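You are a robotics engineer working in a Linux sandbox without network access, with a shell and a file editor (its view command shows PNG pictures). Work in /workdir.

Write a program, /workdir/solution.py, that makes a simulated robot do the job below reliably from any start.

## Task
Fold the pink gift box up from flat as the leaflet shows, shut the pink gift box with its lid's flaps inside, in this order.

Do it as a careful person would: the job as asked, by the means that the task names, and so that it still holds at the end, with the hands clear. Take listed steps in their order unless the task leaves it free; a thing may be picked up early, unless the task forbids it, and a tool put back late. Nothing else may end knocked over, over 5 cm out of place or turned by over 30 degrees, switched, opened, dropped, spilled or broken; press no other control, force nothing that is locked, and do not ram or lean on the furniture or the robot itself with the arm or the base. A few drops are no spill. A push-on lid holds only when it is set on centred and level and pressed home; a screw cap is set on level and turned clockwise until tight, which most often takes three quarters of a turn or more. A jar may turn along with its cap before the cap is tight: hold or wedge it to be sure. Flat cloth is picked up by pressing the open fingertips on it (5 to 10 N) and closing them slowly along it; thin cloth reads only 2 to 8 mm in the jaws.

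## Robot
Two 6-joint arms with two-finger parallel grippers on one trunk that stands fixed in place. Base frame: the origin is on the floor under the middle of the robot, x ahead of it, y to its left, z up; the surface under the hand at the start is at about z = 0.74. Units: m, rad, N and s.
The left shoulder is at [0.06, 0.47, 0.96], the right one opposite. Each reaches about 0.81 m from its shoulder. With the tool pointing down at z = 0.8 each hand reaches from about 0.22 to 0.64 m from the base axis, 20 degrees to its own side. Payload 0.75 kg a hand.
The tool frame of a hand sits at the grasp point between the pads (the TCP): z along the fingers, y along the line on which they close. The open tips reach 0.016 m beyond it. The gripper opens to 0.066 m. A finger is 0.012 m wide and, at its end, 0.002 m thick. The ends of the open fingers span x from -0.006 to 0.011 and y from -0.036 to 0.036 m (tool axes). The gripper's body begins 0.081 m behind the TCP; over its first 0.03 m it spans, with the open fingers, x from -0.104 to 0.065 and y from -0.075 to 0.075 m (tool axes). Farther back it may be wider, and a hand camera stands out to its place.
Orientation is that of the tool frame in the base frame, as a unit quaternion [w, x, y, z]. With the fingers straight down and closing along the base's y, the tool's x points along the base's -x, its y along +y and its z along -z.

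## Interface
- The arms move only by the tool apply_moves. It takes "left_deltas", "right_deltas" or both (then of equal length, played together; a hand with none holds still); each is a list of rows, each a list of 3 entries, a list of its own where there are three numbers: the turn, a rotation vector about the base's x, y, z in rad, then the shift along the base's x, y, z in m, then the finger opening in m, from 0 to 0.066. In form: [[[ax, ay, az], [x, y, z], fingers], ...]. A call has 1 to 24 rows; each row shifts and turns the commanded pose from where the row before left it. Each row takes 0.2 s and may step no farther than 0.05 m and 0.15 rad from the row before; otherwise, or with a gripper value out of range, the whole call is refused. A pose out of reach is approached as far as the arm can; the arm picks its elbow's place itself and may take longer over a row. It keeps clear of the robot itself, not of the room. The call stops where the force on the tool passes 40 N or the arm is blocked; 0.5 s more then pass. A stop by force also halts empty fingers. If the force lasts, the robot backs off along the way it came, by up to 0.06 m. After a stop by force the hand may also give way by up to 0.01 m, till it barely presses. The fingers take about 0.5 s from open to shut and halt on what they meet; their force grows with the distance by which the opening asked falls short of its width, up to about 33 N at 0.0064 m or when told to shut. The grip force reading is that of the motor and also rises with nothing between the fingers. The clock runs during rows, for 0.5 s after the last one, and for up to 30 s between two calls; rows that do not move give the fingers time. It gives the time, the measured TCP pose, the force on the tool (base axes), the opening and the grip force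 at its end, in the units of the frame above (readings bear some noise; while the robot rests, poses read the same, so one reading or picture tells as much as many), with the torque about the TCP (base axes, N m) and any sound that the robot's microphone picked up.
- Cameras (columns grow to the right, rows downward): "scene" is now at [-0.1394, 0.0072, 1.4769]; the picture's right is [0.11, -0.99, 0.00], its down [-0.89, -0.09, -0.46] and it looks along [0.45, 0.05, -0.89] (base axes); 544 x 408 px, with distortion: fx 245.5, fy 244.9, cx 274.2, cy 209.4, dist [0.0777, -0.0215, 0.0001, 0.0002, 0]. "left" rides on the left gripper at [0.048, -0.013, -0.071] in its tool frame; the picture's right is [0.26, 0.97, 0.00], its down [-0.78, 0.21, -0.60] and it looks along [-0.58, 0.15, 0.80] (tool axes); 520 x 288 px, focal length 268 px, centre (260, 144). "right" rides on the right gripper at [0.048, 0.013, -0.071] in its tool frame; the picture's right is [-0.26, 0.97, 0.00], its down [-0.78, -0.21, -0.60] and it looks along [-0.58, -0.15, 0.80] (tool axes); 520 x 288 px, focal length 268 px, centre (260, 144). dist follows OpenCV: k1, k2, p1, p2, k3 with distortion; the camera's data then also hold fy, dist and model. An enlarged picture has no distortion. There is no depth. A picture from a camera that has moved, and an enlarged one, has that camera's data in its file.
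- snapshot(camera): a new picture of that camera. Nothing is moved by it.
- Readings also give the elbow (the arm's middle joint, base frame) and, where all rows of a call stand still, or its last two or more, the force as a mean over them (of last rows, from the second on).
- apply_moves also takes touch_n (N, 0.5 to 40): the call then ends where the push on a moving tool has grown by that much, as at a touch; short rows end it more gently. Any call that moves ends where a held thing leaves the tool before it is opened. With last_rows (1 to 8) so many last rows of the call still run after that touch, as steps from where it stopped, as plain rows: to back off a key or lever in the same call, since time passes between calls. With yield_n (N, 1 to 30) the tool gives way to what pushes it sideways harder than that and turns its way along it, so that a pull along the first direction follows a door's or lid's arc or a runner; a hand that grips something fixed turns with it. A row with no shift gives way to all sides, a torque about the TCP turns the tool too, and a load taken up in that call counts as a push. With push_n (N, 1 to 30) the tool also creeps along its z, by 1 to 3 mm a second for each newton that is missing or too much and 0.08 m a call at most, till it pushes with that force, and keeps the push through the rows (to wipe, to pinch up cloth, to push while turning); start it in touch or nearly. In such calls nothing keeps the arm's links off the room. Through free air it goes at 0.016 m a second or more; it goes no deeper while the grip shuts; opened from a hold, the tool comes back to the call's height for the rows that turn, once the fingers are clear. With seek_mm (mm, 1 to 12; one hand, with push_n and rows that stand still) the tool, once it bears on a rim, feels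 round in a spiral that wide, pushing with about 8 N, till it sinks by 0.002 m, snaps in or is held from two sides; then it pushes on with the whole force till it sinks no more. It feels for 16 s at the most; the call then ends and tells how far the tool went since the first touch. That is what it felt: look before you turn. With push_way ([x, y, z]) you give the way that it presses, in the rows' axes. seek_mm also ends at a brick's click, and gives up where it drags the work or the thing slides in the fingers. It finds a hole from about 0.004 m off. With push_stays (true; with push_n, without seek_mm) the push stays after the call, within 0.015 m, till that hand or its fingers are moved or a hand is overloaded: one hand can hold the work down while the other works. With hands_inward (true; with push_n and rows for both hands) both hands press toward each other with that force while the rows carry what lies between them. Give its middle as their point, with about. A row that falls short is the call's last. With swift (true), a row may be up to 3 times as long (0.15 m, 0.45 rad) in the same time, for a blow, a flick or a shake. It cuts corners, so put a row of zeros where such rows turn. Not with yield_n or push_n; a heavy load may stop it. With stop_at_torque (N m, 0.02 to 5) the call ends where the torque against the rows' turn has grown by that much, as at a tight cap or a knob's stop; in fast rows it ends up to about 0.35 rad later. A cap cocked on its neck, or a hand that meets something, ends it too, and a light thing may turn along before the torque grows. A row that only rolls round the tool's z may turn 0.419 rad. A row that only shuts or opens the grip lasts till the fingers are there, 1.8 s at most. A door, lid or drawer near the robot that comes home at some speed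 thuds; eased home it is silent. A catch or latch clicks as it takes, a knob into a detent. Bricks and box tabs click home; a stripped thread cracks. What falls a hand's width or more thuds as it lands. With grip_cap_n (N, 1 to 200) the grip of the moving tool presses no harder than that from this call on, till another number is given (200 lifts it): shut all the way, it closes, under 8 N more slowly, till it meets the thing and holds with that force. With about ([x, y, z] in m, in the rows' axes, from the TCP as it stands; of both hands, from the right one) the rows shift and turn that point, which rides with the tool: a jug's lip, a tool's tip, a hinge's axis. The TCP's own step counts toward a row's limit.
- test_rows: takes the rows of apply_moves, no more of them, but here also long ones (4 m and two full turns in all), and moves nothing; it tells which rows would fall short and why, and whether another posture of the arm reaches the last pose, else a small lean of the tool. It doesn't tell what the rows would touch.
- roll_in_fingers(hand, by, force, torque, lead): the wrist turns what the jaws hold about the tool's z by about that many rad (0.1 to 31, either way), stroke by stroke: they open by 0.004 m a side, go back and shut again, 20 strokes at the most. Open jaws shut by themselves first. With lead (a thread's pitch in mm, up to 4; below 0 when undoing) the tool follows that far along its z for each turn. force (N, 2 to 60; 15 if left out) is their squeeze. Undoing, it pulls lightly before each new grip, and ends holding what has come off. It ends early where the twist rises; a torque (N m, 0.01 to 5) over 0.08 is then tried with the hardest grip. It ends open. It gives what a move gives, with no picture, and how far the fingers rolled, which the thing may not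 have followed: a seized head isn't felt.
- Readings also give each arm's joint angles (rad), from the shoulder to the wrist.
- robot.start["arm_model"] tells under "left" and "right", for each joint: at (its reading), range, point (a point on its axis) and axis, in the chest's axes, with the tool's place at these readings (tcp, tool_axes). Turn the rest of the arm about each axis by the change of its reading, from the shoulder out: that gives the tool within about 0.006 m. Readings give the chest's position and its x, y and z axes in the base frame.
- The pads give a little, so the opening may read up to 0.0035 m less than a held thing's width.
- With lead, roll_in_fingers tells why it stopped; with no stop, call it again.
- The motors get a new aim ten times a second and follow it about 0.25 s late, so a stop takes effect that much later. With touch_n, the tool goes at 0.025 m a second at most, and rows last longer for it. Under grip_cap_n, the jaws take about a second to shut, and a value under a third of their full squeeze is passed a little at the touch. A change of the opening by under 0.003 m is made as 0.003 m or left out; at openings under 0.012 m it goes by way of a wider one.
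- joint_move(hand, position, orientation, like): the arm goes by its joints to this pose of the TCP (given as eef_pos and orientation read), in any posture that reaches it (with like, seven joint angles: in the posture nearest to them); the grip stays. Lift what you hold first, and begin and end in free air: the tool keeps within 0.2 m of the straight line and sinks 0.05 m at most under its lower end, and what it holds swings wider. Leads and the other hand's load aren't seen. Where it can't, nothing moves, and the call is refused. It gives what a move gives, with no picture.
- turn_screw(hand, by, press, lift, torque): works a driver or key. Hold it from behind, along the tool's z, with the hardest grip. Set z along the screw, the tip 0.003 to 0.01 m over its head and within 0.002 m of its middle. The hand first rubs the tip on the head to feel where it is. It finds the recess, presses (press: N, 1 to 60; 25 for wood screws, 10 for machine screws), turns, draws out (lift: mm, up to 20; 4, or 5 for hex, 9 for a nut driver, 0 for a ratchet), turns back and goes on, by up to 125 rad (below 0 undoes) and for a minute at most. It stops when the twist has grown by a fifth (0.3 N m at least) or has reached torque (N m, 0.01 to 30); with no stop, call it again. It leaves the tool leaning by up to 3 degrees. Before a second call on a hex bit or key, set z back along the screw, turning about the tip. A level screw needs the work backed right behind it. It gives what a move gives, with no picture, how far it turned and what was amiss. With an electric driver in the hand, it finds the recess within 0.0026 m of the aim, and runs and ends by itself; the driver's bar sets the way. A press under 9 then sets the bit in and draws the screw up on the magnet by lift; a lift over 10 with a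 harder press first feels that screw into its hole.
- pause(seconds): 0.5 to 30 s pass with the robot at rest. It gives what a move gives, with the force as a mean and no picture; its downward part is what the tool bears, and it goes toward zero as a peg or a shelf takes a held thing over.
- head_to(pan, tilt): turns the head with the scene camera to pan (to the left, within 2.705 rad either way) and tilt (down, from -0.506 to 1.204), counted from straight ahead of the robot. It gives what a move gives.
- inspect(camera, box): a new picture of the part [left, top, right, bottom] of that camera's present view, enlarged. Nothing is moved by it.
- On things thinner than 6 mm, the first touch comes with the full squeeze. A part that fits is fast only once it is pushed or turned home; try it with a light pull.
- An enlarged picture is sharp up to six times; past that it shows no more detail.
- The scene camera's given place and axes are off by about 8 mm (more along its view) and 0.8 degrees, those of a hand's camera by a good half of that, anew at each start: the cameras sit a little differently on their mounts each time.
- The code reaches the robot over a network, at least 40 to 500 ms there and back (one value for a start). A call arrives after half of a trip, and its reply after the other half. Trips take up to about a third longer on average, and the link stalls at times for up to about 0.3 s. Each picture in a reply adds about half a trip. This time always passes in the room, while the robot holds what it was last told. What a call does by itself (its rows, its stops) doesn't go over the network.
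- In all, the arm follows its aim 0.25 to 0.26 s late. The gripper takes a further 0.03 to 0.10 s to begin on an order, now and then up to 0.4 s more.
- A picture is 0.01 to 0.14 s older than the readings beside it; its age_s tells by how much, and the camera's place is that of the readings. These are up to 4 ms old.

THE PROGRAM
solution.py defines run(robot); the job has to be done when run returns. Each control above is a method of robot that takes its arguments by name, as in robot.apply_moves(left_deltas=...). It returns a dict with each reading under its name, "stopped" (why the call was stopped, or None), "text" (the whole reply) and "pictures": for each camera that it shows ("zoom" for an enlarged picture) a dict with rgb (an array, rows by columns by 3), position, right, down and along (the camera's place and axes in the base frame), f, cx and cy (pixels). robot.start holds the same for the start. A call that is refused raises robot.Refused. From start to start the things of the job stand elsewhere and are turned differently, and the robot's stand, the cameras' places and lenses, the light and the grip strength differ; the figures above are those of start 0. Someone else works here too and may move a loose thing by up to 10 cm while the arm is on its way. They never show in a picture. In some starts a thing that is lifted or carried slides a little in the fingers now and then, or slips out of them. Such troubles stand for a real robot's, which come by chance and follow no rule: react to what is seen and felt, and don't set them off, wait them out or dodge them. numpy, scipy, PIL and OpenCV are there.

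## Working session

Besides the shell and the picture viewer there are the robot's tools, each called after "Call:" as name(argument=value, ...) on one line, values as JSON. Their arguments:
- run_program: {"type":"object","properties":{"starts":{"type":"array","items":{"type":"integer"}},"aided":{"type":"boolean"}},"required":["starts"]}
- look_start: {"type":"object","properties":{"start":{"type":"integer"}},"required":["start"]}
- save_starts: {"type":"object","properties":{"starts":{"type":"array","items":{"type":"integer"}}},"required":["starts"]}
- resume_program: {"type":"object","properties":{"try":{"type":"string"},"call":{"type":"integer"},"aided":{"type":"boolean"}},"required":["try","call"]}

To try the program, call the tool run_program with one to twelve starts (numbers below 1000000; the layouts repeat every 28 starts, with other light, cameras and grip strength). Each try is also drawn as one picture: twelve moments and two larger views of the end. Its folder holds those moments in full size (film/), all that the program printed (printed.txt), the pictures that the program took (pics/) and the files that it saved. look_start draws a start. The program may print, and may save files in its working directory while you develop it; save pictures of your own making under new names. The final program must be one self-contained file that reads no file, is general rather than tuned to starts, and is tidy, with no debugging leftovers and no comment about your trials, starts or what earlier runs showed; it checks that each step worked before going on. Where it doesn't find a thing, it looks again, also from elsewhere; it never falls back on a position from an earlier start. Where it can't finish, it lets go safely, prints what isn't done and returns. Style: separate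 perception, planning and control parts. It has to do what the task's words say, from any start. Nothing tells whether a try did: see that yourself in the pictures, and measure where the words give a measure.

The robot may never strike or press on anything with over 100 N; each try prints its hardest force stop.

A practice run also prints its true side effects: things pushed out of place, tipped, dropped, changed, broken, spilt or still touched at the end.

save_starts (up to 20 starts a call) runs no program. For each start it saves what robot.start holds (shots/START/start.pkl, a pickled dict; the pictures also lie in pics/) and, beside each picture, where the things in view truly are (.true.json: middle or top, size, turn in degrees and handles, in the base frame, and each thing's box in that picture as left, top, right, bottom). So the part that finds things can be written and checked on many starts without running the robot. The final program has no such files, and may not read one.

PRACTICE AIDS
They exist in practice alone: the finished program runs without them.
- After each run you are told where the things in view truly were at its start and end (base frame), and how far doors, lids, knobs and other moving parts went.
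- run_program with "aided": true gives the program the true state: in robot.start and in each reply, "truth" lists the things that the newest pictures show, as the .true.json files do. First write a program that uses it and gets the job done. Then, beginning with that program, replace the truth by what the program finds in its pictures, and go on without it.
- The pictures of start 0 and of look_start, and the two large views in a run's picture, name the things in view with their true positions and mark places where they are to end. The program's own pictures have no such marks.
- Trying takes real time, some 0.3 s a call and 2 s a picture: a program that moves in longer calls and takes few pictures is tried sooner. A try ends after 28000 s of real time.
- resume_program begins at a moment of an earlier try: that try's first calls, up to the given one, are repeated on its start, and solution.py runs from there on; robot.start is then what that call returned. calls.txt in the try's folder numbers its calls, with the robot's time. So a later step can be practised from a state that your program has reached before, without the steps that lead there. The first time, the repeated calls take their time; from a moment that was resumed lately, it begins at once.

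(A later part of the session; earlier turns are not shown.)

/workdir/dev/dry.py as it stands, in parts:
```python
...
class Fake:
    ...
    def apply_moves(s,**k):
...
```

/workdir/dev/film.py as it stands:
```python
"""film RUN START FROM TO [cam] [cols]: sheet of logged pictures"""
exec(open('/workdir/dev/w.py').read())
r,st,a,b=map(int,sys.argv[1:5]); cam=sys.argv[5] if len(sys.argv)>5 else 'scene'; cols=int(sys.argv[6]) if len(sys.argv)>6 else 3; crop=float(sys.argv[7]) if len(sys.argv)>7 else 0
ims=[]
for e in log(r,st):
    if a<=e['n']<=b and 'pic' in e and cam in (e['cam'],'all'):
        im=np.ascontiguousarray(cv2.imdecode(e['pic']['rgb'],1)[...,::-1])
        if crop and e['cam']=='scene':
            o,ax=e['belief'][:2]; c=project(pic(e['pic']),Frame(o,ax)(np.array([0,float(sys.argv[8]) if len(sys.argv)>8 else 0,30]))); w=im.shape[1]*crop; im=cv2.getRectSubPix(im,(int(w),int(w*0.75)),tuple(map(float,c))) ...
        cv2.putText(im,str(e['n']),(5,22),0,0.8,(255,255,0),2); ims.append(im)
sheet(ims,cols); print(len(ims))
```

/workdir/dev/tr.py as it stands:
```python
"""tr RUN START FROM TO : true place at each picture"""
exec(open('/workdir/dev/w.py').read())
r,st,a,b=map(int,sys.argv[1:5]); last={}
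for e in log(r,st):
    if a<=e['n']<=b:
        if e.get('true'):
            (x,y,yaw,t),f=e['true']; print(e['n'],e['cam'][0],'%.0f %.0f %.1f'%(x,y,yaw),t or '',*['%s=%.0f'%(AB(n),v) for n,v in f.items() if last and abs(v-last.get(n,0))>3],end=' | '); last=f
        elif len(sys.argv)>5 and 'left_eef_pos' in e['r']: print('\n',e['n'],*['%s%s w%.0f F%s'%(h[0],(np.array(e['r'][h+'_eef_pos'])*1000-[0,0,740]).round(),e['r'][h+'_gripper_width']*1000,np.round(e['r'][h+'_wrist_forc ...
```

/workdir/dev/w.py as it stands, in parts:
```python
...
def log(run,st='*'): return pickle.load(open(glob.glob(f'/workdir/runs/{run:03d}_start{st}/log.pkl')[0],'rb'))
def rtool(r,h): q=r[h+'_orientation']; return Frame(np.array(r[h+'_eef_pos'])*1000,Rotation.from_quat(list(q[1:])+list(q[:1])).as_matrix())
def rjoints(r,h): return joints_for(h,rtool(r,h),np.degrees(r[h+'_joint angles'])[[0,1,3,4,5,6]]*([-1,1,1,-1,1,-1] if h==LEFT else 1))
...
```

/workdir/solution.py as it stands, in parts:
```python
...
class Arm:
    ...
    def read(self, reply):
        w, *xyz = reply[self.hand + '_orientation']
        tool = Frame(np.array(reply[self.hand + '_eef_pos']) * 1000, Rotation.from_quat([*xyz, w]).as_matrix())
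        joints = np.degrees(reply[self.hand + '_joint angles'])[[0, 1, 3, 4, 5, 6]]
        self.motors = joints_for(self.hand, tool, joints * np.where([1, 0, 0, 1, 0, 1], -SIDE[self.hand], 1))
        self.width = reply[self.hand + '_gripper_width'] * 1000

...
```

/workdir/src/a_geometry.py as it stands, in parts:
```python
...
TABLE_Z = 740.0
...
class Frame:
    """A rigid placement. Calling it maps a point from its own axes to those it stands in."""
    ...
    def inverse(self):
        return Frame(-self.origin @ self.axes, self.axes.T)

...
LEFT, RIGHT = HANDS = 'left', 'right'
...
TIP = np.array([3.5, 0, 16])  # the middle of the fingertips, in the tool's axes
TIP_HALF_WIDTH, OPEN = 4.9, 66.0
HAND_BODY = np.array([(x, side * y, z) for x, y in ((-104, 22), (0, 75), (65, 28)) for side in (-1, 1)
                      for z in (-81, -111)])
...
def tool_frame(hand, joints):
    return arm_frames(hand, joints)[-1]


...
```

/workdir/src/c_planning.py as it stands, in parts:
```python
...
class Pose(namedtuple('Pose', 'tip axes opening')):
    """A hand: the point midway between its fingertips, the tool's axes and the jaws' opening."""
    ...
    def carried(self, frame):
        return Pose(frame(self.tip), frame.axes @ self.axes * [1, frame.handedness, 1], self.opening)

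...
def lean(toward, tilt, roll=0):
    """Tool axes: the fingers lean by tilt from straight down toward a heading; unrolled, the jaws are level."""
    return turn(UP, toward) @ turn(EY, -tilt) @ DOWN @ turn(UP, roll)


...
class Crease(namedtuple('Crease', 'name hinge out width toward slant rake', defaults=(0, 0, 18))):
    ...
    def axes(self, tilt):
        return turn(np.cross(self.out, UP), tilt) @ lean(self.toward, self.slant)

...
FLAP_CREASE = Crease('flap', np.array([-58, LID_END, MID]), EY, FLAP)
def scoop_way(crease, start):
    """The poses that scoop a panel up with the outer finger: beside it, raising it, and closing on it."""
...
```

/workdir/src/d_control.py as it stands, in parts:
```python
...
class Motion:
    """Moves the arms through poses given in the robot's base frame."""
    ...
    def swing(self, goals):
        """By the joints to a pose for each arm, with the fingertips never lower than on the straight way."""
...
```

```bash
cd /workdir; cat dev/w.py | head -30; sed -n 1190,1199p solution.py; cat > /tmp/sag.py <<'E'
exec(open('/workdir/dev/w.py').read())
r,st=map(int,sys.argv[1:3])
for e in log(r,st):
    if 'check' in e:
        print(e['n'],*[(h[0],np.array(a['sag'][1]).round(1)) for h,a in e['check']['arms'].items()])
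E
python3 /tmp/sag.py 82 43; python3 dev/tr.py 82 43 436 452 lr; grep -n "^44[3-9]" runs/082_start43/calls.txt | cut -c1-300
```

```text
import pickle,glob,json,sys,time
for f in sorted(glob.glob('/workdir/src/*.py')): exec(compile(open(f).read(),f,'exec'))
np.set_printoptions(precision=1,suppress=True,linewidth=200)
NAMES={'left side':'near side','right side':'far side','left front ear':'near front ear','right front ear':'far front ear','left back ear':'near back ear','right back ear':'far back ear','left lid wing':'near wing','right lid wing':'far wing','lid flap':'flap'}
def pic(p): return Picture(p['rgb'],p['f'],np.array([p['cx'],p['cy']])-0.5,Frame(np.array(p['position'])*1000,Rotation.from_matrix(np.c_[p['right'],p['down'],p['along']]).as_matrix()))
def true_state(T,folds=None):
    t={x['name'].replace('pink gift box','').strip():x for x in T if x['name'].startswith('pink gift box')}; f=dict(folds or FLAT)
    for n,x in t.items():
        if 'now' in x: f[NAMES.get(n,n)]=x['now']
    if '' not in t: return None,f
    c=np.array(t['']['centre'])*1000; a=[]
    for n,off in (('left side',np.pi),('right side',0),('back wall',np.pi/2),('front wall',-np.pi/2)):
        if n in t: d=np.array(t[n]['pivot'])*1000-c; a.append(np.exp(1j*(np.arctan2(d[1],d[0])-off)))
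    return Frame.level((c[0],c[1],740),np.degrees(np.angle(sum(a))) if a else t['']['yaw']),f
def draw(p,v,place,folds,k=2):
    im=cv2.resize(np.ascontiguousarray(p.rgb),None,fx=k,fy=k,interpolation=cv2.INTER_CUBIC); m=cv2.resize(v.hidden,None,fx=k,fy=k)>0.5; im[m]=im[m]//2+np.array([0,0,60],np.uint8)
    e=Shape(folds).outline(v,place); o=border_offsets(v,e,3)
    for px,d in zip(e.pixels,o): cv2.circle(im,tuple(int(round(x)) for x in ((px+0.5)*k-0.5)*16),int(0.9*k*16),(0,255,0) if abs(d)<1 else (255,255,0) if abs(d)<2 else (255,0,0),-1,cv2.LINE_AA,4)
    return im
def sheet(ims,cols,W=1500,fn='/tmp/m.png'):
    w=W//cols; ims=[cv2.resize(i,(w,int(w*i.shape[0]/i.shape[1])),interpolation=cv2.INTER_AREA) for i in ims]; rows=[]
    for k in range(0,len(ims),cols):
        r=ims[k:k+cols]; h=max(i.shape[0] for i in r); r=np.hstack([np.pad(i,((0,h-i.shape[0]),(0,0),(0,0))) for i in r]); rows.append(np.pad(r,((0,0),(0,w*cols-r.shape[1]),(0,0))))
    cv2.imwrite(fn,np.vstack(rows)[...,::-1])
def start(i):
    s=pickle.load(open(f'/workdir/shots/{i}/start.pkl','rb')); j=json.load(open(glob.glob(f'/workdir/shots/{i}/pics/*scene*.true.json')[0]))
    return s,true_state(j if isinstance(j,list) else j['things'])[0]
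def log(run,st='*'): return pickle.load(open(glob.glob(f'/workdir/runs/{run:03d}_start{st}/log.pkl')[0],'rb'))
def rtool(r,h): q=r[h+'_orientation']; return Frame(np.array(r[h+'_eef_pos'])*1000,Rotation.from_quat(list(q[1:])+list(q[:1])).as_matrix())
def rjoints(r,h): return joints_for(h,rtool(r,h),np.degrees(r[h+'_joint angles'])[[0,1,3,4,5,6]]*([-1,1,1,-1,1,-1] if h==LEFT else 1))
        """Down to a pose from above, after a last look at where the box is and once the hand has settled over it."""
        self.travel({hand: pose.raised(above + 38)})
        self.make_sure_of_place()
        for _ in range(3):
            self.go(hand, pose.raised(above), free=True, dwell=1)
            if length((self.pose(hand).tip - pose.tip)[:2]) < 6:
                break
        self.go(hand, pose, step=8)

    def pressing_pose(self, hand, x, y, flank=None, motions=()):
49 ('l', array([ 0.3,  0.6, -0.6, -0.6,  2.4,  0.3])) ('r', array([-0.7,  0.8, -0.4,  0.6,  2.2, -0.3]))
94 ('l', array([ 0.9, -0. , -1. , -0.6,  2.8,  1. ])) ('r', array([-0.8,  0.7, -1. ,  0.6,  1.5, -0.5]))
129 ('l', array([ 0.6, -0. , -0.3, -0.6,  2.4,  0.6])) ('r', array([-0.8,  0.3, -0.5,  0.6,  1.7, -0.9]))
149 ('l', array([ 0.4,  0.2, -0.8, -0.6,  2.9,  0.4])) ('r', array([-0.6,  0.6, -0.7,  0.6,  1.4, -0.5]))
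171 ('l', array([ 0.4, -0.2, -0.4, -0.5,  2.1,  0.4])) ('r', array([-0.3,  0.6, -0.8,  0.6,  1.2, -0.5]))
204 ('l', array([ 0.5,  0.3,  0.1, -0.6,  1.6,  0.8])) ('r', array([-0.5, -0.1, -0.7,  0.5,  2.3, -0.5]))
227 ('l', array([ 0.8,  0.4,  0.4, -0.6,  1.6,  1.3])) ('r', array([-0.4,  0.3, -1. ,  0.4,  2. , -0.2]))
260 ('l', array([ 0.5,  0.4, -0.7, -0.6,  2.1,  0.8])) ('r', array([ 0. ,  0.1, -0. ,  0.6,  1.8,  0.3]))
312 ('l', array([ 0.5,  1.2,  0.7, -0.6,  1. , -1. ])) ('r', array([-0.2,  0.6, -1.7,  0.6,  3.1, -0.4]))
360 ('l', array([ 1. ,  0.8,  1.4, -0.6,  1.3, -0.4])) ('r', array([-0.8,  0.7, -1.7,  0.6,  2.7, -0.7]))
395 ('l', array([ 0.6,  1.3,  0.5, -0.6,  1.6, -0.9])) ('r', array([-0.5,  0.8, -1.6,  0.6,  2.3, -0.8]))
409 ('l', array([ 0.6,  1.3,  0.5, -0.6,  1.6, -0.9])) ('r', array([-0.8,  0.6, -1.7,  0.6,  2.5, -0.6]))
423 ('l', array([ 0.7,  1.3,  0.6, -0.5,  1.2, -1. ])) ('r', array([-0.8,  0.6, -1.7,  0.6,  2.5, -0.6]))
456 ('l', array([ 0.2,  0.7, -0.9, -0.6,  1.2,  1.3])) ('r', array([ -2.4,   2.9, -11.1,   0.6,  12. ,  -1.1]))
479 ('l', array([ 0.2,  0.8, -0.9, -0.6,  0.9,  1. ])) ('r', array([ -2.1,   3. , -11.1,   0.6,  11.8,  -1.1]))
512 ('l', array([ 0. ,  0.7, -0.8, -0.5,  1.7,  0.9])) ('r', array([ -2.4,   2.3, -10. ,   0.6,  11.6,  -2. ]))
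551 ('l', array([ 0.3,  0.7, -1.1, -0.6,  1.9,  1.4])) ('r', array([ -1.8,   1.7, -10.2,   0.6,  12.2,  -0.3]))

 436 l[377. 164. 162.] w66 F[-2.  2.  1.] r[374.  72.  86.] w0 F[ -7. -11.   2.] 437 s 356 -84 0.0  | 
 438 l[377. 164. 162.] w66 F[-3.  2.  0.] r[383.  66.  33.] w0 F[-3. -5.  3.] 
 439 l[377. 164. 162.] w66 F[-2.  3.  0.] r[383.  72.  22.] w0 F[ -7. -11.   4.] 
 440 l[377. 164. 162.] w66 F[-1.  2.  0.] r[383.  72.  22.] w0 F[ 8. 11. 14.] 
 441 l[297. 193.  88.] w66 F[ 6. -5. -3.] r[383.  72.  22.] w0 F[ 6. 10. 13.] 442 s 356 -84 -0.3  | 
 443 l[288. 182.  27.] w66 F[-2.  2.  6.] r[383.  72.  22.] w0 F[ 6.  9. 14.] 
 444 l[300. 177.  35.] w66 F[-1. -0. -6.] r[383.  72.  22.] w0 F[ 6.  8. 13.] 
 445 l[292. 182.  31.] w66 F[ 5. -4. -5.] r[383.  72.  22.] w0 F[ 6.  8. 14.] 
 446 l[294. 180.  27.] w65 F[-2.  1.  3.] r[384.  72.  22.] w0 F[4. 4. 2.] 447 s 357 -85 -0.3  | 
 448 l[302. 162.  42.] w66 F[-0.  0. -6.] r[394.  85.  51.] w0 F[ 0.  2. -5.] 
 449 l[304. 185.  88.] w66 F[ 5. -4. -5.] r[394.  86.  52.] w0 F[ 3.  3. -5.] 
 450 l[303. 185.  88.] w66 F[ 5. -5. -5.] r[409. 107.  90.] w0 F[-0.  0. -3.] 
 451 l[303. 185.  88.] w66 F[ 5. -4. -5.] r[408.  82. 129.] w0 F[10. 14. -4.] 
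 452 l[298. 200.  85.] w66 F[ 5. -4. -4.] r[408.  82. 129.] w0 F[10. 14. -3.] 443:443 796.2 s apply_moves
444:444 797.2 s apply_moves
445:445 798.2 s apply_moves
446:446 799.4 s apply_moves
447:447 799.5 s inspect
448:448 801.0 s apply_moves
449:449 802.2 s apply_moves
```

```bash
cd /workdir; python3 dev/film.py 82 43 442 470 scene 2; python3 dev/tr.py 82 43 456 470 lr; echo; python3 dev/tr.py 82 31 436 446 l;  echo; python3 dev/tr.py 82 37 525 534 l; echo; for s in 34 41 38; do n=$(dev/o 82 $s | grep "raising the lid's flap" | cut -d' ' -f1); python3 dev/tr.py 82 $s $((n+18)) $((n+25)) l; echo; done
```

```text
5
456 r 357 -85 0.0  | 
 457 l[377. 364. 165.] w66 F[ 3. -1. -3.] r[376.  79.  92.] w0 F[ -7. -10.   2.] 458 s 357 -85 0.0  | 
 459 l[377. 364. 166.] w66 F[ 2. -0. -3.] r[384.  63.  36.] w0 F[-1. -2.  3.] 
 460 l[377. 364. 166.] w66 F[ 2. -2. -4.] r[380.  69.  22.] w0 F[-6. -8.  4.] 
 461 l[377. 364. 166.] w66 F[ 3. -1. -3.] r[380.  68.  22.] w0 F[ 9. 11. 14.] 
 462 l[296. 194.  82.] w66 F[ 1. -0.  4.] r[380.  67.  22.] w0 F[ 8. 10. 14.] 463 s 355 -87 -0.3  | 
 464 l[296. 188.  28.] w66 F[ 1. -1.  3.] r[380.  67.  22.] w0 F[ 6.  9. 14.] 
 465 l[297. 186.   6.] w66 F[-4.  3.  4.] r[380.  67.  22.] w0 F[ 6. 10. 14.] 
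 466 l[299. 175.  10.] w66 F[-5.  4.  2.] r[380.  67.  22.] w0 F[ 6.  8. 15.] 
 467 l[298. 152.  45.] w66 F[-1.  4. -8.] r[380.  65.  24.] w0 F[-3. -8.  6.] 
 468 l[298. 177.  36.] w2 F[ 2. -5.  0.] r[375.  68.  23.] w0 F[-2. -5.  6.] 
 469 l[305. 171.  38.] w2 F[-4.  5.  6.] r[375.  69.  22.] w0 F[ 4.  7. 16.] 
 470 l[305. 170.  38.] w2 F[-4.  4.  6.] r[372.  74.  87.] w0 F[ 1.  1. -6.] 

 436 l[377. 154. 162.] w66 F[-1.  2.  1.] 
 437 l[377. 154. 162.] w66 F[-2.  1. -0.] 
 438 l[302. 187.  92.] w66 F[ 6. -5. -3.] 439 s 356 -87 0.0  | 
 440 l[296. 178.  30.] w66 F[0. 0. 4.] 
 441 l[300. 177.  37.] w66 F[ 1. -2. -6.] 
 442 l[298. 177.  33.] w66 F[-1.  1.  2.] 
 443 l[300. 177.  29.] w65 F[-3.  1.  4.] 444 s 357 -88 -0.3  | 
 445 l[312. 159.  46.] w66 F[ 0.  0. -7.] 
 446 l[312. 183.  92.] w66 F[ 4. -3. -5.] 

 525 l[373. 154. 167.] w66 F[-2.  2. -0.] 
 526 l[373. 154. 167.] w66 F[-3.  1.  0.] 
 527 l[312. 185.  94.] w66 F[ 7. -5. -4.] 528 s 354 -89 -0.3  | 
 529 l[304. 171.  36.] w66 F[-1.  1.  5.] 
 530 l[308. 166.  49.] w66 F[ 7. -5. -7.] 
 531 l[307. 167.  41.] w66 F[-5.  4.  3.] 
 532 l[310. 166.  35.] w66 F[-4.  4.  6.] 533 s 355 -91 -0.3  | 
 534 l[304. 116.  81.] w66 F[ 1. -0. -6.] 

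 435 l[381. 160. 164.] w66 F[-1.  1.  0.] 
 436 l[381. 160. 164.] w66 F[-2.  2.  1.] 
 437 l[304. 195.  97.] w66 F[ 6. -4. -5.] 438 s 360 -86 0.6  | 
 439 l[303. 195.  33.] w66 F[ 2. -1.  4.] 
 440 l[309. 194.  11.] w66 F[-5.  5.  7.] 
 441 l[310. 183.  14.] w66 F[-4.  5.  2.] 
 442 l[307. 158.  50.] w66 F[-2.  3. -8.] 

 445 l[376. 158. 161.] w66 F[-1.  1.  1.] 
 446 l[376. 158. 161.] w66 F[-1.  1.  2.] 
 447 l[376. 159. 161.] w66 F[-1.  2.  0.] 
 448 l[298. 192.  94.] w66 F[ 5. -6. -4.] 449 s 357 -88 0.6  | 
 450 l[299. 192.  28.] w66 F[-1.  1.  2.] 
 451 l[300. 187.   9.] w66 F[-3.  4.  4.] 
 452 l[302. 178.  13.] w66 F[-6.  5.  2.] 

 449 l[378. 157. 160.] w66 F[-2.  2.  1.] 
 450 l[302. 194.  93.] w66 F[ 6. -4. -3.] 451 s 355 -90 -0.3  | 
 452 l[300. 191.  27.] w66 F[0. 0. 4.] 
 453 l[304. 186.   9.] w66 F[-3.  4.  4.] 
 454 l[304. 175.  11.] w66 F[-5.  6.  3.] 
 455 l[300. 151.  46.] w66 F[ -4.   6. -10.] 
 456 l[305. 175.  38.] w2 F[ 3. -4.  0.] 
```

View /tmp/m.png

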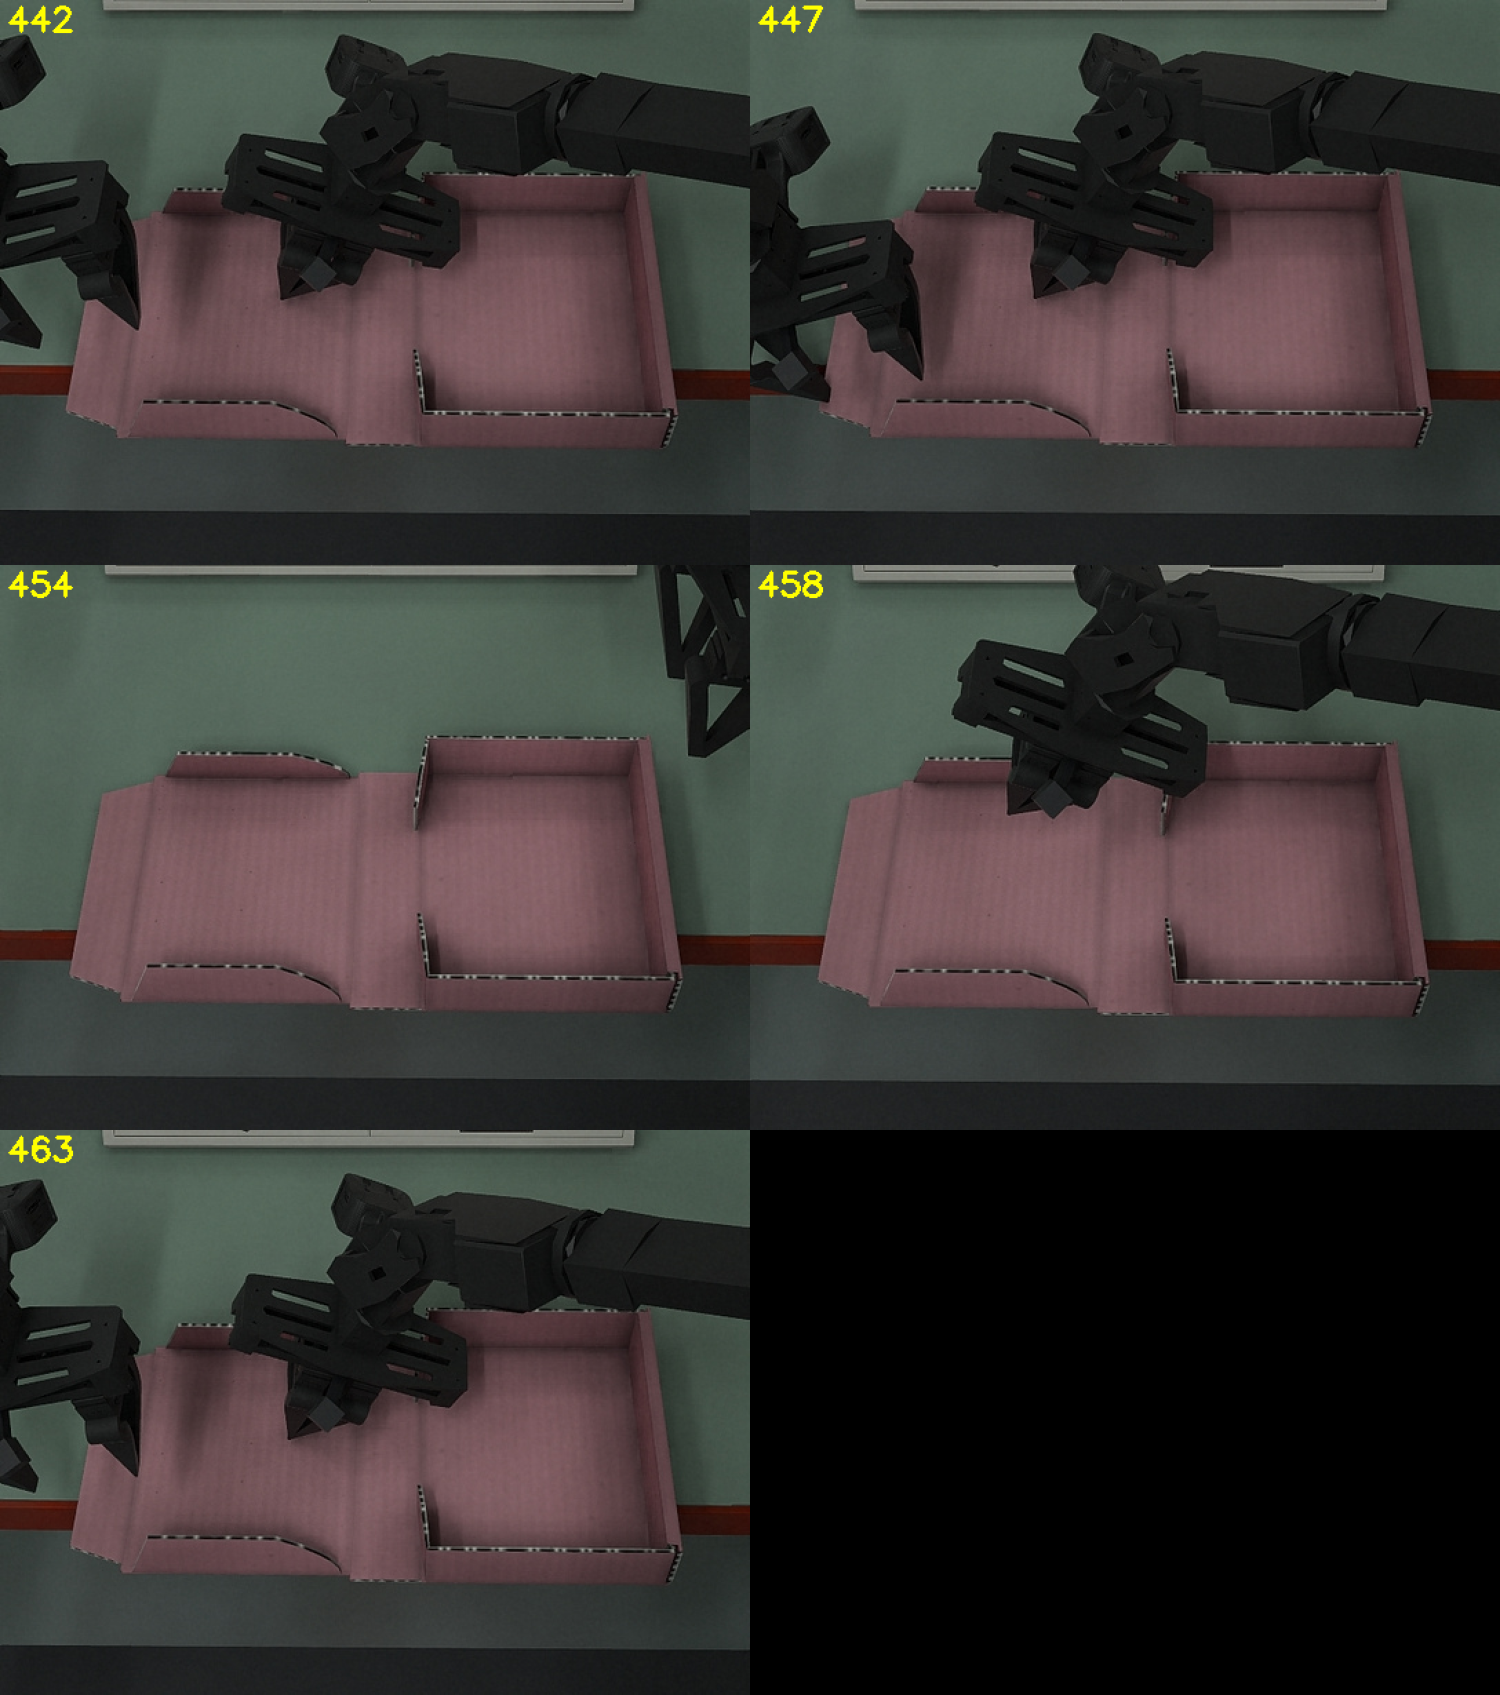

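```bash
cd /workdir; cat > /tmp/a.py <<'E'
exec(open('/workdir/dev/w.py').read())
for st,n in((43,442),(43,463),(31,439),(37,528),(34,438),(41,449),(38,451)):
    L=log(82,st); e=[x for x in L if x['n']==n][0]; ck=[x for x in L if x['n']<=n and 'check' in x][-1]['check']
    off=np.array(ck['arms']['left']['offsets'][1]); nxt=[x for x in L if x['n']>n and 'belief' in x][0]
    pl=Frame(*e['belief'][:2]); print(st,'before',pl.origin,round(pl.yaw,1),'after',nxt['belief'][0],'flap',round(e['belief'][2]['flap'],1),'off',off,'edge',ck['job']['edge'])
    for x in L:
        if n-1<=x['n']<=n+4 and 'left_eef_pos' in x['r']:
            j=rjoints(x['r'],'left'); t=tool_frame('left',j+off); p=Pose(t(TIP),t.axes,66).carried(pl.inverse())
            print('  ',x['n'],j,'tip',p.tip,'z',(p.axes[:,2]*57.3),'outer',max((p.tip+s*33*p.axes[:,1] for s in(-1,1)),key=lambda v:v[1]),'trunk %.0f'%rtool(x['r'],'left')(HAND_BODY)[:,0].min())
E
python3 /tmp/a.py; python3 - <<'E'
exec(open('/workdir/dev/w.py').read())
for sl in(0,-10,-20):
    b=scoop_way(FLAP_CREASE._replace(slant=sl),0)[0]; print(b.tip,b.axes[:,2]*57.3)
E
```

```text
43 before [358.7 -88.4 740.1] -0.2 after [358.8 -88.  740.1] flap 1.2 off [ 1.5 -0.3  0.2 -4.7 -1.1  0.9] edge 322.43769609891746
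   441 [-42.5  11.7 126.7 -25.3  31.1 -17. ] tip [-58.3 273.4  76.8] z [  1.6 -20.3 -53.6] outer [-58.  304.2  65.1] trunk 228
   443 [-43.8  23.  125.4 -35.6  25.5  -7.4] tip [-65.8 264.4  15.3] z [ -1.4 -19.4 -53.9] outer [-66.1 295.5   4.2] trunk 225
   444 [-42.9  22.4 124.3 -36.3  25.5  -5.8] tip [-52.9 259.3  24.2] z [  0.2 -20.8 -53.4] outer [-52.8 290.1  12.2] trunk 235
   445 [-43.3  22.3 125.7 -36.8  25.   -5.7] tip [-61.4 263.9  20. ] z [ -0.4 -20.2 -53.6] outer [-61.6 294.8   8.4] trunk 227
   446 [-42.7  23.4 125.5 -40.8  24.6  -3.3] tip [-58.1 262.1  16. ] z [ -0.4 -21.2 -53.2] outer [-59.4 292.7   3.8] trunk 231
43 before [359.7 -89.  740.1] -0.2 after [358.1 -90.9 740.1] flap 0.1 off [ 1.5 -0.3  0.2 -4.7 -1.1  0.9] edge 322.43769609891746
   462 [-43.7  13.2 124.9 -19.5  33.5 -23.5] tip [-62.2 275.7  70.2] z [  0.2 -17.1 -54.7] outer [-62.1 307.2  60.4] trunk 229
   464 [-43.7  22.6 125.2 -29.3  24.8 -12.7] tip [-59.3 271.6  16.1] z [  0.2 -17.6 -54.5] outer [-59.3 303.    6. ] trunk 230
   465 [-43.3  26.8 124.4 -35.2  22.3  -6.3] tip [-56.8 270.2  -5.6] z [  0.  -17.8 -54.5] outer [-56.9 301.6 -15.9] trunk 232
   466 [-44.6  26.9 122.8 -32.8  22.7  -9.8] tip [-54.8 259.4  -2.3] z [  0.4 -17.9 -54.4] outer [-54.7 290.8 -12.6] trunk 233
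   467 [-47.7  22.7 119.3 -23.4  28.4 -23.3] tip [-58.1 234.6  33.9] z [  0.2 -18.1 -54.4] outer [-58.1 265.9  23.5] trunk 231
31 before [359.  -86.8 739.4] 0.1 after [359.3 -85.9 739.4] flap 1.3 off [ 0.8 -0.4  0.6 -1.7 -0.7  2.4] edge 322.63250035914893
   438 [-41.8  11.6 126.4 -29.2  30.3 -18. ] tip [-56.3 270.8  78.1] z [  1.7 -20.8 -53.3] outer [-56.2 301.6  66.1] trunk 235
   440 [-42.7  23.1 125.3 -41.   24.7  -6.2] tip [-63.  262.6  16.4] z [ -1.2 -20.2 -53.6] outer [-63.2 293.5   4.8] trunk 233
   441 [-42.3  21.9 125.3 -40.8  24.9  -5.9] tip [-58.7 262.   23.9] z [ -0.5 -20.8 -53.4] outer [-58.7 292.7  11.9] trunk 236
   442 [-42.8  22.6 125.3 -41.   24.2  -6. ] tip [-60.1 261.4  19.4] z [ -0.4 -20.5 -53.5] outer [-60.  292.2   7.6] trunk 235
   443 [-41.8  23.5 125.4 -45.7  24.3  -3.1] tip [-58.3 261.2  16. ] z [ -0.8 -21.7 -53. ] outer [-59.8 291.7   3.5] trunk 236
37 before [354.2 -85.2 740.2] -0.2 after [354.2 -85.3 740.2] flap 0.5 off [-0.9 -0.1  0.2  4.   0.4 -0.7] edge 318.27252667312456
   527 [-37.7  13.  125.7 -41.5  32.9  -6.4] tip [-53.4 267.5  75.8] z [ -1.8 -22.9 -52.5] outer [-53.1 297.7  62.6] trunk 247
   529 [-40.6  22.8 126.1 -55.5  24.5   5.3] tip [-63.4 251.8  19.2] z [ -2.2 -23.3 -52.3] outer [-63.8 282.    5.8] trunk 238
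   530 [-41.1  20.7 126.7 -57.5  23.2   6.9] tip [-58.3 245.7  32.1] z [  0.2 -24.8 -51.6] outer [-58.3 275.5  17.8] trunk 239
   531 [-41.1  22.1 126.3 -57.3  23.1   6.7] tip [-59.2 246.7  24.3] z [ -0.5 -24.2 -51.9] outer [-59.4 276.6  10.3] trunk 239
   532 [-40.5  23.4 126.2 -62.1  22.8  10.1] tip [-57.3 245.7  18.3] z [ -0.5 -25.1 -51.5] outer [-58.6 275.4   3.9] trunk 241
34 before [357.3 -86.6 740.5] 0.6 after [357.4 -86.5 740.5] flap 1.3 off [-1.6  0.2 -0.4  3.6  0.4 -1.2] edge 317.12808829516456
   437 [-40.8  10.1 127.3 -28.2  30.6 -22. ] tip [-57.9 275.2  79.3] z [  1.6 -18.3 -54.3] outer [-57.8 306.5  68.8] trunk 234
   439 [-40.9  21.3 127.3 -38.4  23.1 -11.1] tip [-61.6 274.   15.4] z [ -0.5 -17.3 -54.6] outer [-61.9 305.5   5.4] trunk 236
   440 [-40.7  25.5 126.8 -45.5  19.3  -2.7] tip [-56.6 271.9  -6.5] z [  0.3 -17.9 -54.4] outer [-56.4 303.2 -16.8] trunk 239
   441 [-42.1  25.6 125.3 -42.4  19.5  -8. ] tip [-55.  261.2  -3.1] z [  0.9 -17.9 -54.4] outer [-55.2 292.5 -13.4] trunk 240
   442 [-45.   21.4 121.7 -32.3  25.4 -21.8] tip [-57.8 237.   32.1] z [  0.5 -18.1 -54.4] outer [-58.1 268.3  21.7] trunk 238
41 before [358.4 -87.8 739.9] 0.4 after [358.5 -87.7 739.9] flap 2.0 off [-0.1 -0.3  0.3  0.  -1.1  1.6] edge 319.8453754422296
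   448 [-42.4  11.2 125.7 -24.1  33.1 -24.9] tip [-59.2 274.3  79.9] z [  1.1 -18.  -54.4] outer [-58.9 305.7  69.5] trunk 232
   450 [-41.9  22.4 126.2 -34.7  24.2 -13.8] tip [-58.5 275.9  14. ] z [  0.  -17.3 -54.6] outer [-58.9 307.3   4. ] trunk 234
   451 [-42.3  26.2 125.3 -40.4  21.8  -7.1] tip [-58.  270.8  -4.7] z [ -0.1 -17.8 -54.5] outer [-57.8 302.2 -14.9] trunk 235
   452 [-43.3  26.3 123.8 -38.   22.4 -11. ] tip [-55.7 261.4  -1.2] z [  0.1 -17.8 -54.5] outer [-55.7 292.7 -11.5] trunk 237
   453 [-46.8  22.4 119.8 -27.4  28.5 -25.6] tip [-60.4 235.4  33.4] z [ -0.3 -17.6 -54.5] outer [-60.4 266.8  23.3] trunk 233
38 before [360.2 -87.9 739.8] -0.2 after [360.5 -87.5 739.8] flap 1.0 off [ 0.5 -0.4  0.4 -0.4 -0.9 -0.1] edge 324.23285983931
   450 [-42.   11.4 125.5 -23.4  33.  -22.9] tip [-58.9 278.5  79.1] z [  1.5 -17.7 -54.5] outer [-59.2 309.9  68.9] trunk 236
   452 [-42.   22.9 125.4 -33.9  25.  -10.9] tip [-61.  276.   13.5] z [ -0.4 -17.2 -54.7] outer [-61.1 307.5   3.6] trunk 237
   453 [-42.   26.5 124.5 -39.4  22.   -5. ] tip [-56.  271.   -4.3] z [  0.3 -17.8 -54.4] outer [-56.1 302.4 -14.6] trunk 240
   454 [-43.5  26.8 123.2 -37.5  22.1  -8.6] tip [-56.6 260.4  -2.2] z [  0.6 -17.9 -54.4] outer [-56.7 291.7 -12.5] trunk 239
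   455 [-46.6  22.9 119.3 -28.3  28.6 -21.8] tip [-61.1 235.6  32.3] z [ -0.5 -17.9 -54.4] outer [-61.3 267.   22. ] trunk 236
[-58.  272.3  -7.1] [  0.  -17.7 -54.5]
[-58.  272.3  -7.1] [-10.  -17.4 -53.7]
[-58.  272.3  -7.1] [-19.6 -16.6 -51.2]
```

```bash
cd /workdir; cat > /tmp/a.py <<'E'
exec(open('/workdir/dev/w.py').read())
for st in (43,37,41):
    L=[x for x in log(82,st) if 'left_eef_pos' in x['r'] and x['name']=='apply_moves']; print('start',st)
    for a,b,c in zip(L,L[1:],L[2:]):
        if b['r']['stopped']:
            print(b['n'],b['task'][:22],b['r']['stopped'][:75])
            for h in HANDS: print('     ',h[0],*[(np.array(x['r'][h+'_eef_pos'])*1000-[0,0,740]).round().astype(int) for x in(a,b,c)],*[np.round(x['r'][h+'_wrist_force']).astype(int) for x in (a,b,c)])
E
python3 /tmp/a.py | cut -c1-170 | head -90; python3 /tmp/sag.py 82 37; grep -n "joint_move" -r dev/*.py dev/bak/*/*.py probes 2>/dev/null | head
```

```text
start 43
286 rolling the front wall stopped in row 4 (right hand): the held thing left the tool; the commanded 
      l [498  -3  38] [499  -2  38] [500  -1  38] [0 0 0] [-3  3  0] [-2  2  0]
      r [ 440 -109   36] [ 440 -108   32] [ 441 -108   32] [0 0 6] [5 4 0] [-9 -7  8]
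446 raising the lid's flap stopped in row 3 (left hand): the force on the tool passed its limit at 57 
      l [292 182  31] [294 180  27] [302 162  42] [ 5 -4 -5] [-2  1  3] [ 0  0 -6]
      r [383  72  22] [384  72  22] [394  85  51] [ 6  8 14] [4 4 2] [ 0  2 -5]
start 37
286 rolling the front wall stopped in row 4 (right hand): the held thing left the tool; the commanded 
      l [513   6  50] [513   7  51] [516  11  50] [ 4 -3  0] [-4  3  0] [-6  5 -1]
      r [ 435 -103   29] [ 436 -103   27] [ 442 -102   29] [-6 -5  6] [ 4  4 -1] [-10  -8   6]
342 rolling the front wall stopped in row 3 (right hand): the held thing left the tool; the commanded 
      l [506   2  41] [508   3  41] [508   5  40] [4 3 1] [-3  2  0] [-6  6  1]
      r [ 427 -100   42] [ 428 -101   36] [429 -99  32] [ -9 -12   6] [ 4  3 -1] [ -5 -10   6]
532 raising the lid's flap stopped in row 3 (left hand): the force on the tool passed its limit at 44 
      l [307 167  41] [310 166  35] [304 116  81] [-5  4  3] [-4  4  6] [ 1  0 -6]
      r [374  71  14] [376  70  14] [386  86  45] [ 5  8 13] [5 6 2] [ 2  3 -4]
718 shutting the lid stopped in row 1 (right hand): the force on the tool passed its limit at 40
      l [379 308 208] [379 308 208] [379 308 208] [ 3 -1 -1] [ 2 -1  1] [ 2 -1  0]
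      r [404 -48  48] [399 -56  34] [383 -75  10] [-4 -4 13] [ 0  0 -6] [ 2  3 12]
start 41
49 ('l', array([ 0.3,  0.6, -0.5, -0.6,  2.3,  0.1])) ('r', array([-0.3,  0.5, -0.5,  0.6,  2.2, -0.3]))
94 ('l', array([ 0.4,  0.5, -1. , -0.5,  2.5,  0.3])) ('r', array([-0.7,  0.8, -1. ,  0.6,  1.6, -0.5]))
130 ('l', array([ 0.4,  0.3, -0.4, -0.6,  2. ,  0.5])) ('r', array([-0.3,  0.7, -0.9,  0.6,  1.8, -0.8]))
150 ('l', array([ 0.3,  0.1, -0.7, -0.4,  2.3, -0.3])) ('r', array([-0.5,  0.5, -0.6,  0.6,  1.8, -0.7]))
172 ('l', array([ 0.3,  0.1, -0.5, -0.5,  2. ,  0.1])) ('r', array([-0. ,  0.4, -0.5,  0.6,  1.6, -0.6]))
205 ('l', array([ 0.6,  0.3,  0.4, -0.6,  1.4,  0.8])) ('r', array([-0.4,  0.5, -0.8,  0.6,  2.3, -0.4]))
228 ('l', array([ 0.6,  0.2,  0.4, -0.6,  1.4,  0.7])) ('r', array([-0.4,  0.3, -0.7,  0.5,  2.3, -0.4]))
261 ('l', array([ 0.7,  0.5, -0.4, -0.6,  1.5,  0.6])) ('r', array([-0.4,  0.3, -0.4,  0.6,  2.1, -0.3]))
304 ('l', array([ 0.5,  1.7,  0.9, -0.6,  0.3, -0.2])) ('r', array([-0.9,  0.9, -2.2,  0.6,  3.2, -0.9]))
363 ('l', array([ 2.7,  2.7,  2.7,  0.6, -0.3, -0.2])) ('r', array([-0.4,  0.9, -2.5,  0.6,  3.4, -0.2]))
401 ('l', array([ 3. ,  4.2,  1.2,  0.6, -0.9,  0.2])) ('r', array([-0.3,  1. , -1.3,  0.6,  2.1, -0.3]))
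446 ('l', array([ 3.3,  3.4,  2.1,  0.5, -0.5,  0.7])) ('r', array([-0.6,  0.8, -1.9,  0.6,  2.5, -0.7]))
481 ('l', array([ 3.3,  3.9,  1.6,  0.6, -0.5,  0.4])) ('r', array([-0.8,  0.8, -1.7,  0.6,  2.2, -1.2]))
495 ('l', array([ 3.3,  3.9,  1.6,  0.6, -0.5,  0.4])) ('r', array([-0.7,  1.1, -2.4,  0.6,  2.6, -0.6]))
509 ('l', array([ 3.1,  3.4,  2.2,  0.6, -1.2,  0.5])) ('r', array([-0.7,  1.1, -2.4,  0.6,  2.6, -0.6]))
542 ('l', array([ 0.2,  0.8, -1. , -0.6,  1.3,  1. ])) ('r', array([ -2.1,   3. , -11.3,   0.6,  11.8,  -1.2]))
567 ('l', array([ 0.3,  0.8, -1.1, -0.6,  1.6,  0.8])) ('r', array([ -2. ,   3.1, -11.5,   0.6,  11.8,  -1.1]))
597 ('l', array([ 0. ,  1. , -1.2, -0.6,  1.9,  0.8])) ('r', array([ -2.3,   2.8, -11.1,   0.6,  11.9,  -2.2]))
636 ('l', array([ 0.2,  1.2, -1.5, -0.6,  1.9,  0.8])) ('r', array([ -1.8,   2.1, -10.7,   0.6,  12.5,  -0.6]))
668 ('l', array([ 0.3,  1.2, -1.2, -0.6,  1.2,  0.8])) ('r', array([-1.7,  1. , -9.8,  0.6, 13.5, -1. ]))
727 ('l', array([ 0.1,  2. , -1.6, -0.6,  2. ,  1.1])) ('r', array([ 0.3,  2.6, -6.4, -0.5,  7. , -0.4]))
786 ('l', array([ 0. ,  1.6, -1.9, -0.6,  2.1,  0.6])) ('r', array([ 0.7, -4. ,  0.6, -0.6,  3.8,  1.4]))
```

```bash
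cd /workdir; cat > dev/x_sync.py <<'E'

def run(robot):
    m=Motion(robot); a=m.arms[LEFT]
    P=Pose(np.array([380,250,TABLE_Z+170.]),lean(-90,10),OPEN)
    def show(tag,r=None):
        if r: a.read(r); print('   text:',r['text'][:150].replace('\n',' | '),'t',r['t'])
        t=tool_frame(LEFT,a.motors); c=tool_frame(LEFT,a.command); print(tag,'motors-command',(a.motors-a.command).round(2),(t.origin-c.origin).round(1))
    def wiggle(tag):
        rows=[[[0,0,0],[0,0,0.03],0.066]]*2+[[[0,0,0],[0,0,-0.03],0.066]]*2+[[[0,0,0],[0,0,0],0.066]]
        a.read(robot.apply_moves(left_deltas=rows)); show(tag)
    def sync():
        r=robot.pause(seconds=0.5); c=tool_frame(LEFT,a.command); x,y,z,w=Rotation.from_matrix(c.axes).as_quat(); print('t',r['t'])
        show('joint_move',robot.joint_move(hand=LEFT,position=(c.origin/1000).tolist(),orientation=[w,x,y,z],like=list(r['left_joint angles'])))
    m.swing({a:P}); show('swung'); wiggle('w1'); wiggle('w1b')
    sync(); wiggle('w2')
    a.read(robot.apply_moves(left_deltas=[[[0.05,0.02,0.03],[0.01,-0.008,0.006],0.066]])); wiggle('desynced')
    sync(); wiggle('w3')
    sync(); wiggle('w4')
E
dev/mk x=x_sync.py
```

```text
(no output)
```

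Call:
run_program(starts=[0], aided=true)

```text
start 0: the program ran to its end; ended at 23 s after 14 calls; force stops 0; side effects: none; picture: runs/083_start0/film.png
truly, at the start (base frame, m): pink gift box middle [0.471, 0.002, 0.741], turned -1.0 degrees; pink gift box left front ear middle [0.356, -0.096, 0.741], turned to -0.0 degrees (shut 90.0, open 0.0); pink gift box inner wall middle [0.468, -0.146, 0.741], turned to 0.0 degrees (shut 90.0, open 0.0); pink gift box wall top middle [0.468, -0.122, 0.741], turned to -0.0 degrees (shut 90.0, open 0.0); pink gift box left back ear middle [0.36, 0.102, 0.741], turned to 0.0 degrees (shut 90.0, open 0.0); pink gift box front wall middle [0.469, -0.097, 0.741], turned to -0.0 degrees (shut 90.0, open 0.0); pink gift box left lid wing middle [0.372, 0.198, 0.741], turned to 0.0 degrees (shut 90.0, open 0.0); pink gift box left side middle [0.358, 0.004, 0.741], turned to 0.0 degrees (shut 90.0, open 0.0); pink gift box back wall middle [0.473, 0.1, 0.741], turned to -0.0 degrees (shut 90.0, open 0.0); pink gift box lid middle [0.475, 0.193, 0.741], turned to 0.0 degrees (shut 90.0, open 0.0); pink gift box right front ear middle [0.582, -0.101, 0.741], turned to -0.0 degrees (shut 90.0, open 0.0); pink gift box lid flap middle [0.477, 0.281, 0.741], turned to 0.0 degrees (shut 90.0, open 0.0); pink gift box right side middle [0.584, -0.001, 0.741], turned to 0.0 degrees (shut 90.0, open 0.0); pink gift box right back ear middle [0.586, 0.097, 0.741], turned to 0.0 degrees (shut 90.0, open 0.0); pink gift box right lid wing middle [0.579, 0.193, 0.741], turned to 0.0 degrees (shut 90.0, open 0.0); leaflet middle [0.743, -0.09, 0.873], turned -89.0 degrees
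truly, at the end (base frame, m): pink gift box middle [0.471, 0.002, 0.741], turned -1.0 degrees; pink gift box left lid wing middle [0.372, 0.198, 0.741], turned to 0.0 degrees (shut 90.0, open 0.0); pink gift box lid flap middle [0.477, 0.281, 0.741], turned to 0.0 degrees (shut 90.0, open 0.0); pink gift box lid middle [0.475, 0.193, 0.741], turned to 0.0 degrees (shut 90.0, open 0.0); pink gift box left front ear middle [0.356, -0.096, 0.741], turned to -0.0 degrees (shut 90.0, open 0.0); pink gift box inner wall middle [0.468, -0.146, 0.741], turned to 0.0 degrees (shut 90.0, open 0.0); pink gift box left back ear middle [0.36, 0.102, 0.741], turned to 0.0 degrees (shut 90.0, open 0.0); pink gift box wall top middle [0.468, -0.122, 0.741], turned to -0.0 degrees (shut 90.0, open 0.0); pink gift box front wall middle [0.469, -0.097, 0.741], turned to -0.0 degrees (shut 90.0, open 0.0); pink gift box back wall middle [0.473, 0.1, 0.741], turned to -0.0 degrees (shut 90.0, open 0.0); pink gift box left side middle [0.358, 0.004, 0.741], turned to 0.0 degrees (shut 90.0, open 0.0); pink gift box right lid wing middle [0.579, 0.193, 0.741], turned to 0.0 degrees (shut 90.0, open 0.0); pink gift box right front ear middle [0.582, -0.101, 0.741], turned to -0.0 degrees (shut 90.0, open 0.0); pink gift box right back ear middle [0.586, 0.097, 0.741], turned to 0.0 degrees (shut 90.0, open 0.0); pink gift box right side middle [0.584, -0.001, 0.741], turned to 0.0 degrees (shut 90.0, open 0.0); blue vent cap middle [0.495, 0.56, 0.748], turned -90.0 degrees
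truly, parts that move: pink gift box left front ear turns from 90 (shut) to 0 (open) degrees: -0 at the start, -0 to -0 on the way, -0 at the end; pink gift box inner wall turns from 90 (shut) to 0 (open) degrees: 0 at the start, 0 to 0 on the way, 0 at the end; pink gift box wall top turns from 90 (shut) to 0 (open) degrees: -0 at the start, -0 to -0 on the way, -0 at the end; pink gift box left back ear turns from 90 (shut) to 0 (open) degrees: 0 at the start, 0 to 0 on the way, 0 at the end; pink gift box front wall turns from 90 (shut) to 0 (open) degrees: -0 at the start, -0 to -0 on the way, -0 at the end; pink gift box left lid wing turns from 90 (shut) to 0 (open) degrees: 0 at the start, 0 to 0 on the way, 0 at the end; pink gift box left side turns from 90 (shut) to 0 (open) degrees: 0 at the start, 0 to 0 on the way, 0 at the end; pink gift box back wall turns from 90 (shut) to 0 (open) degrees: -0 at the start, -0 to -0 on the way, -0 at the end
swung motors-command [ 0.3  1.5 -1.7 -0.9  2.5  0.4] [-0.3 -1.3 -2. ]
w1 motors-command [ 0.8  0.1 -2.3 -1.   3.4  0.7] [ 2.1  0.3 11.2]
w1b motors-command [ 0.8 -0.4 -1.4 -1.   2.9  0.6] [-0.8  1.6  9.3]
t 8.8
   text: t: 9.8 | left_eef_pos: [0.3788, 0.2527, 0.9283] | left_orientation: [0.062, 0.702, 0.706, -0.063] | left_wrist_force: [2.9, 0.3, 3.5] | left_moment: [-0.04, 0 t 9.8
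joint_move motors-command [ 0.3  0.2  0.1 -0.2  0.2  0.2] [-0.3  1.5 -1.8]
w2 motors-command [ 0.2 -0.   0.   0.   0.2 -0.1] [-0.   1.2 -0.1]
desynced motors-command [-1.4  3.1 -5.8  2.9  5.1 -5.1] [ 9.3 -7.6  5.9]
t 15.5
   text: t: 16.6 | left_eef_pos: [0.3773, 0.2519, 0.9201] | left_orientation: [0.049, 0.704, 0.706, -0.063] | left_wrist_force: [7.5, -5.2, -0.3] | left_moment: [0.16, t 16.6
joint_move motors-command [-0.1  1.6 -0.1  0.3  0.5 -0.2] [ -1.8   0.7 -10. ]
w3 motors-command [-0.2  0.   0.6  0.2 -0.1 -0.4] [-2.8  0.8 -3. ]
t 19.8
   text: t: 20.7 | left_eef_pos: [0.3763, 0.2524, 0.9257] | left_orientation: [0.059, 0.704, 0.705, -0.061] | left_wrist_force: [-3.8, 2.0, -0.4] | left_moment: [-0.01 t 20.7
joint_move motors-command [-0.1  0.2  0.5  0.2 -0.1 -0.1] [-2.8  1.2 -4.4]
w4 motors-command [-0.1 -0.1  0.1  0.3  0.5 -0.1] [-2.2  1.4 -0.4]
```

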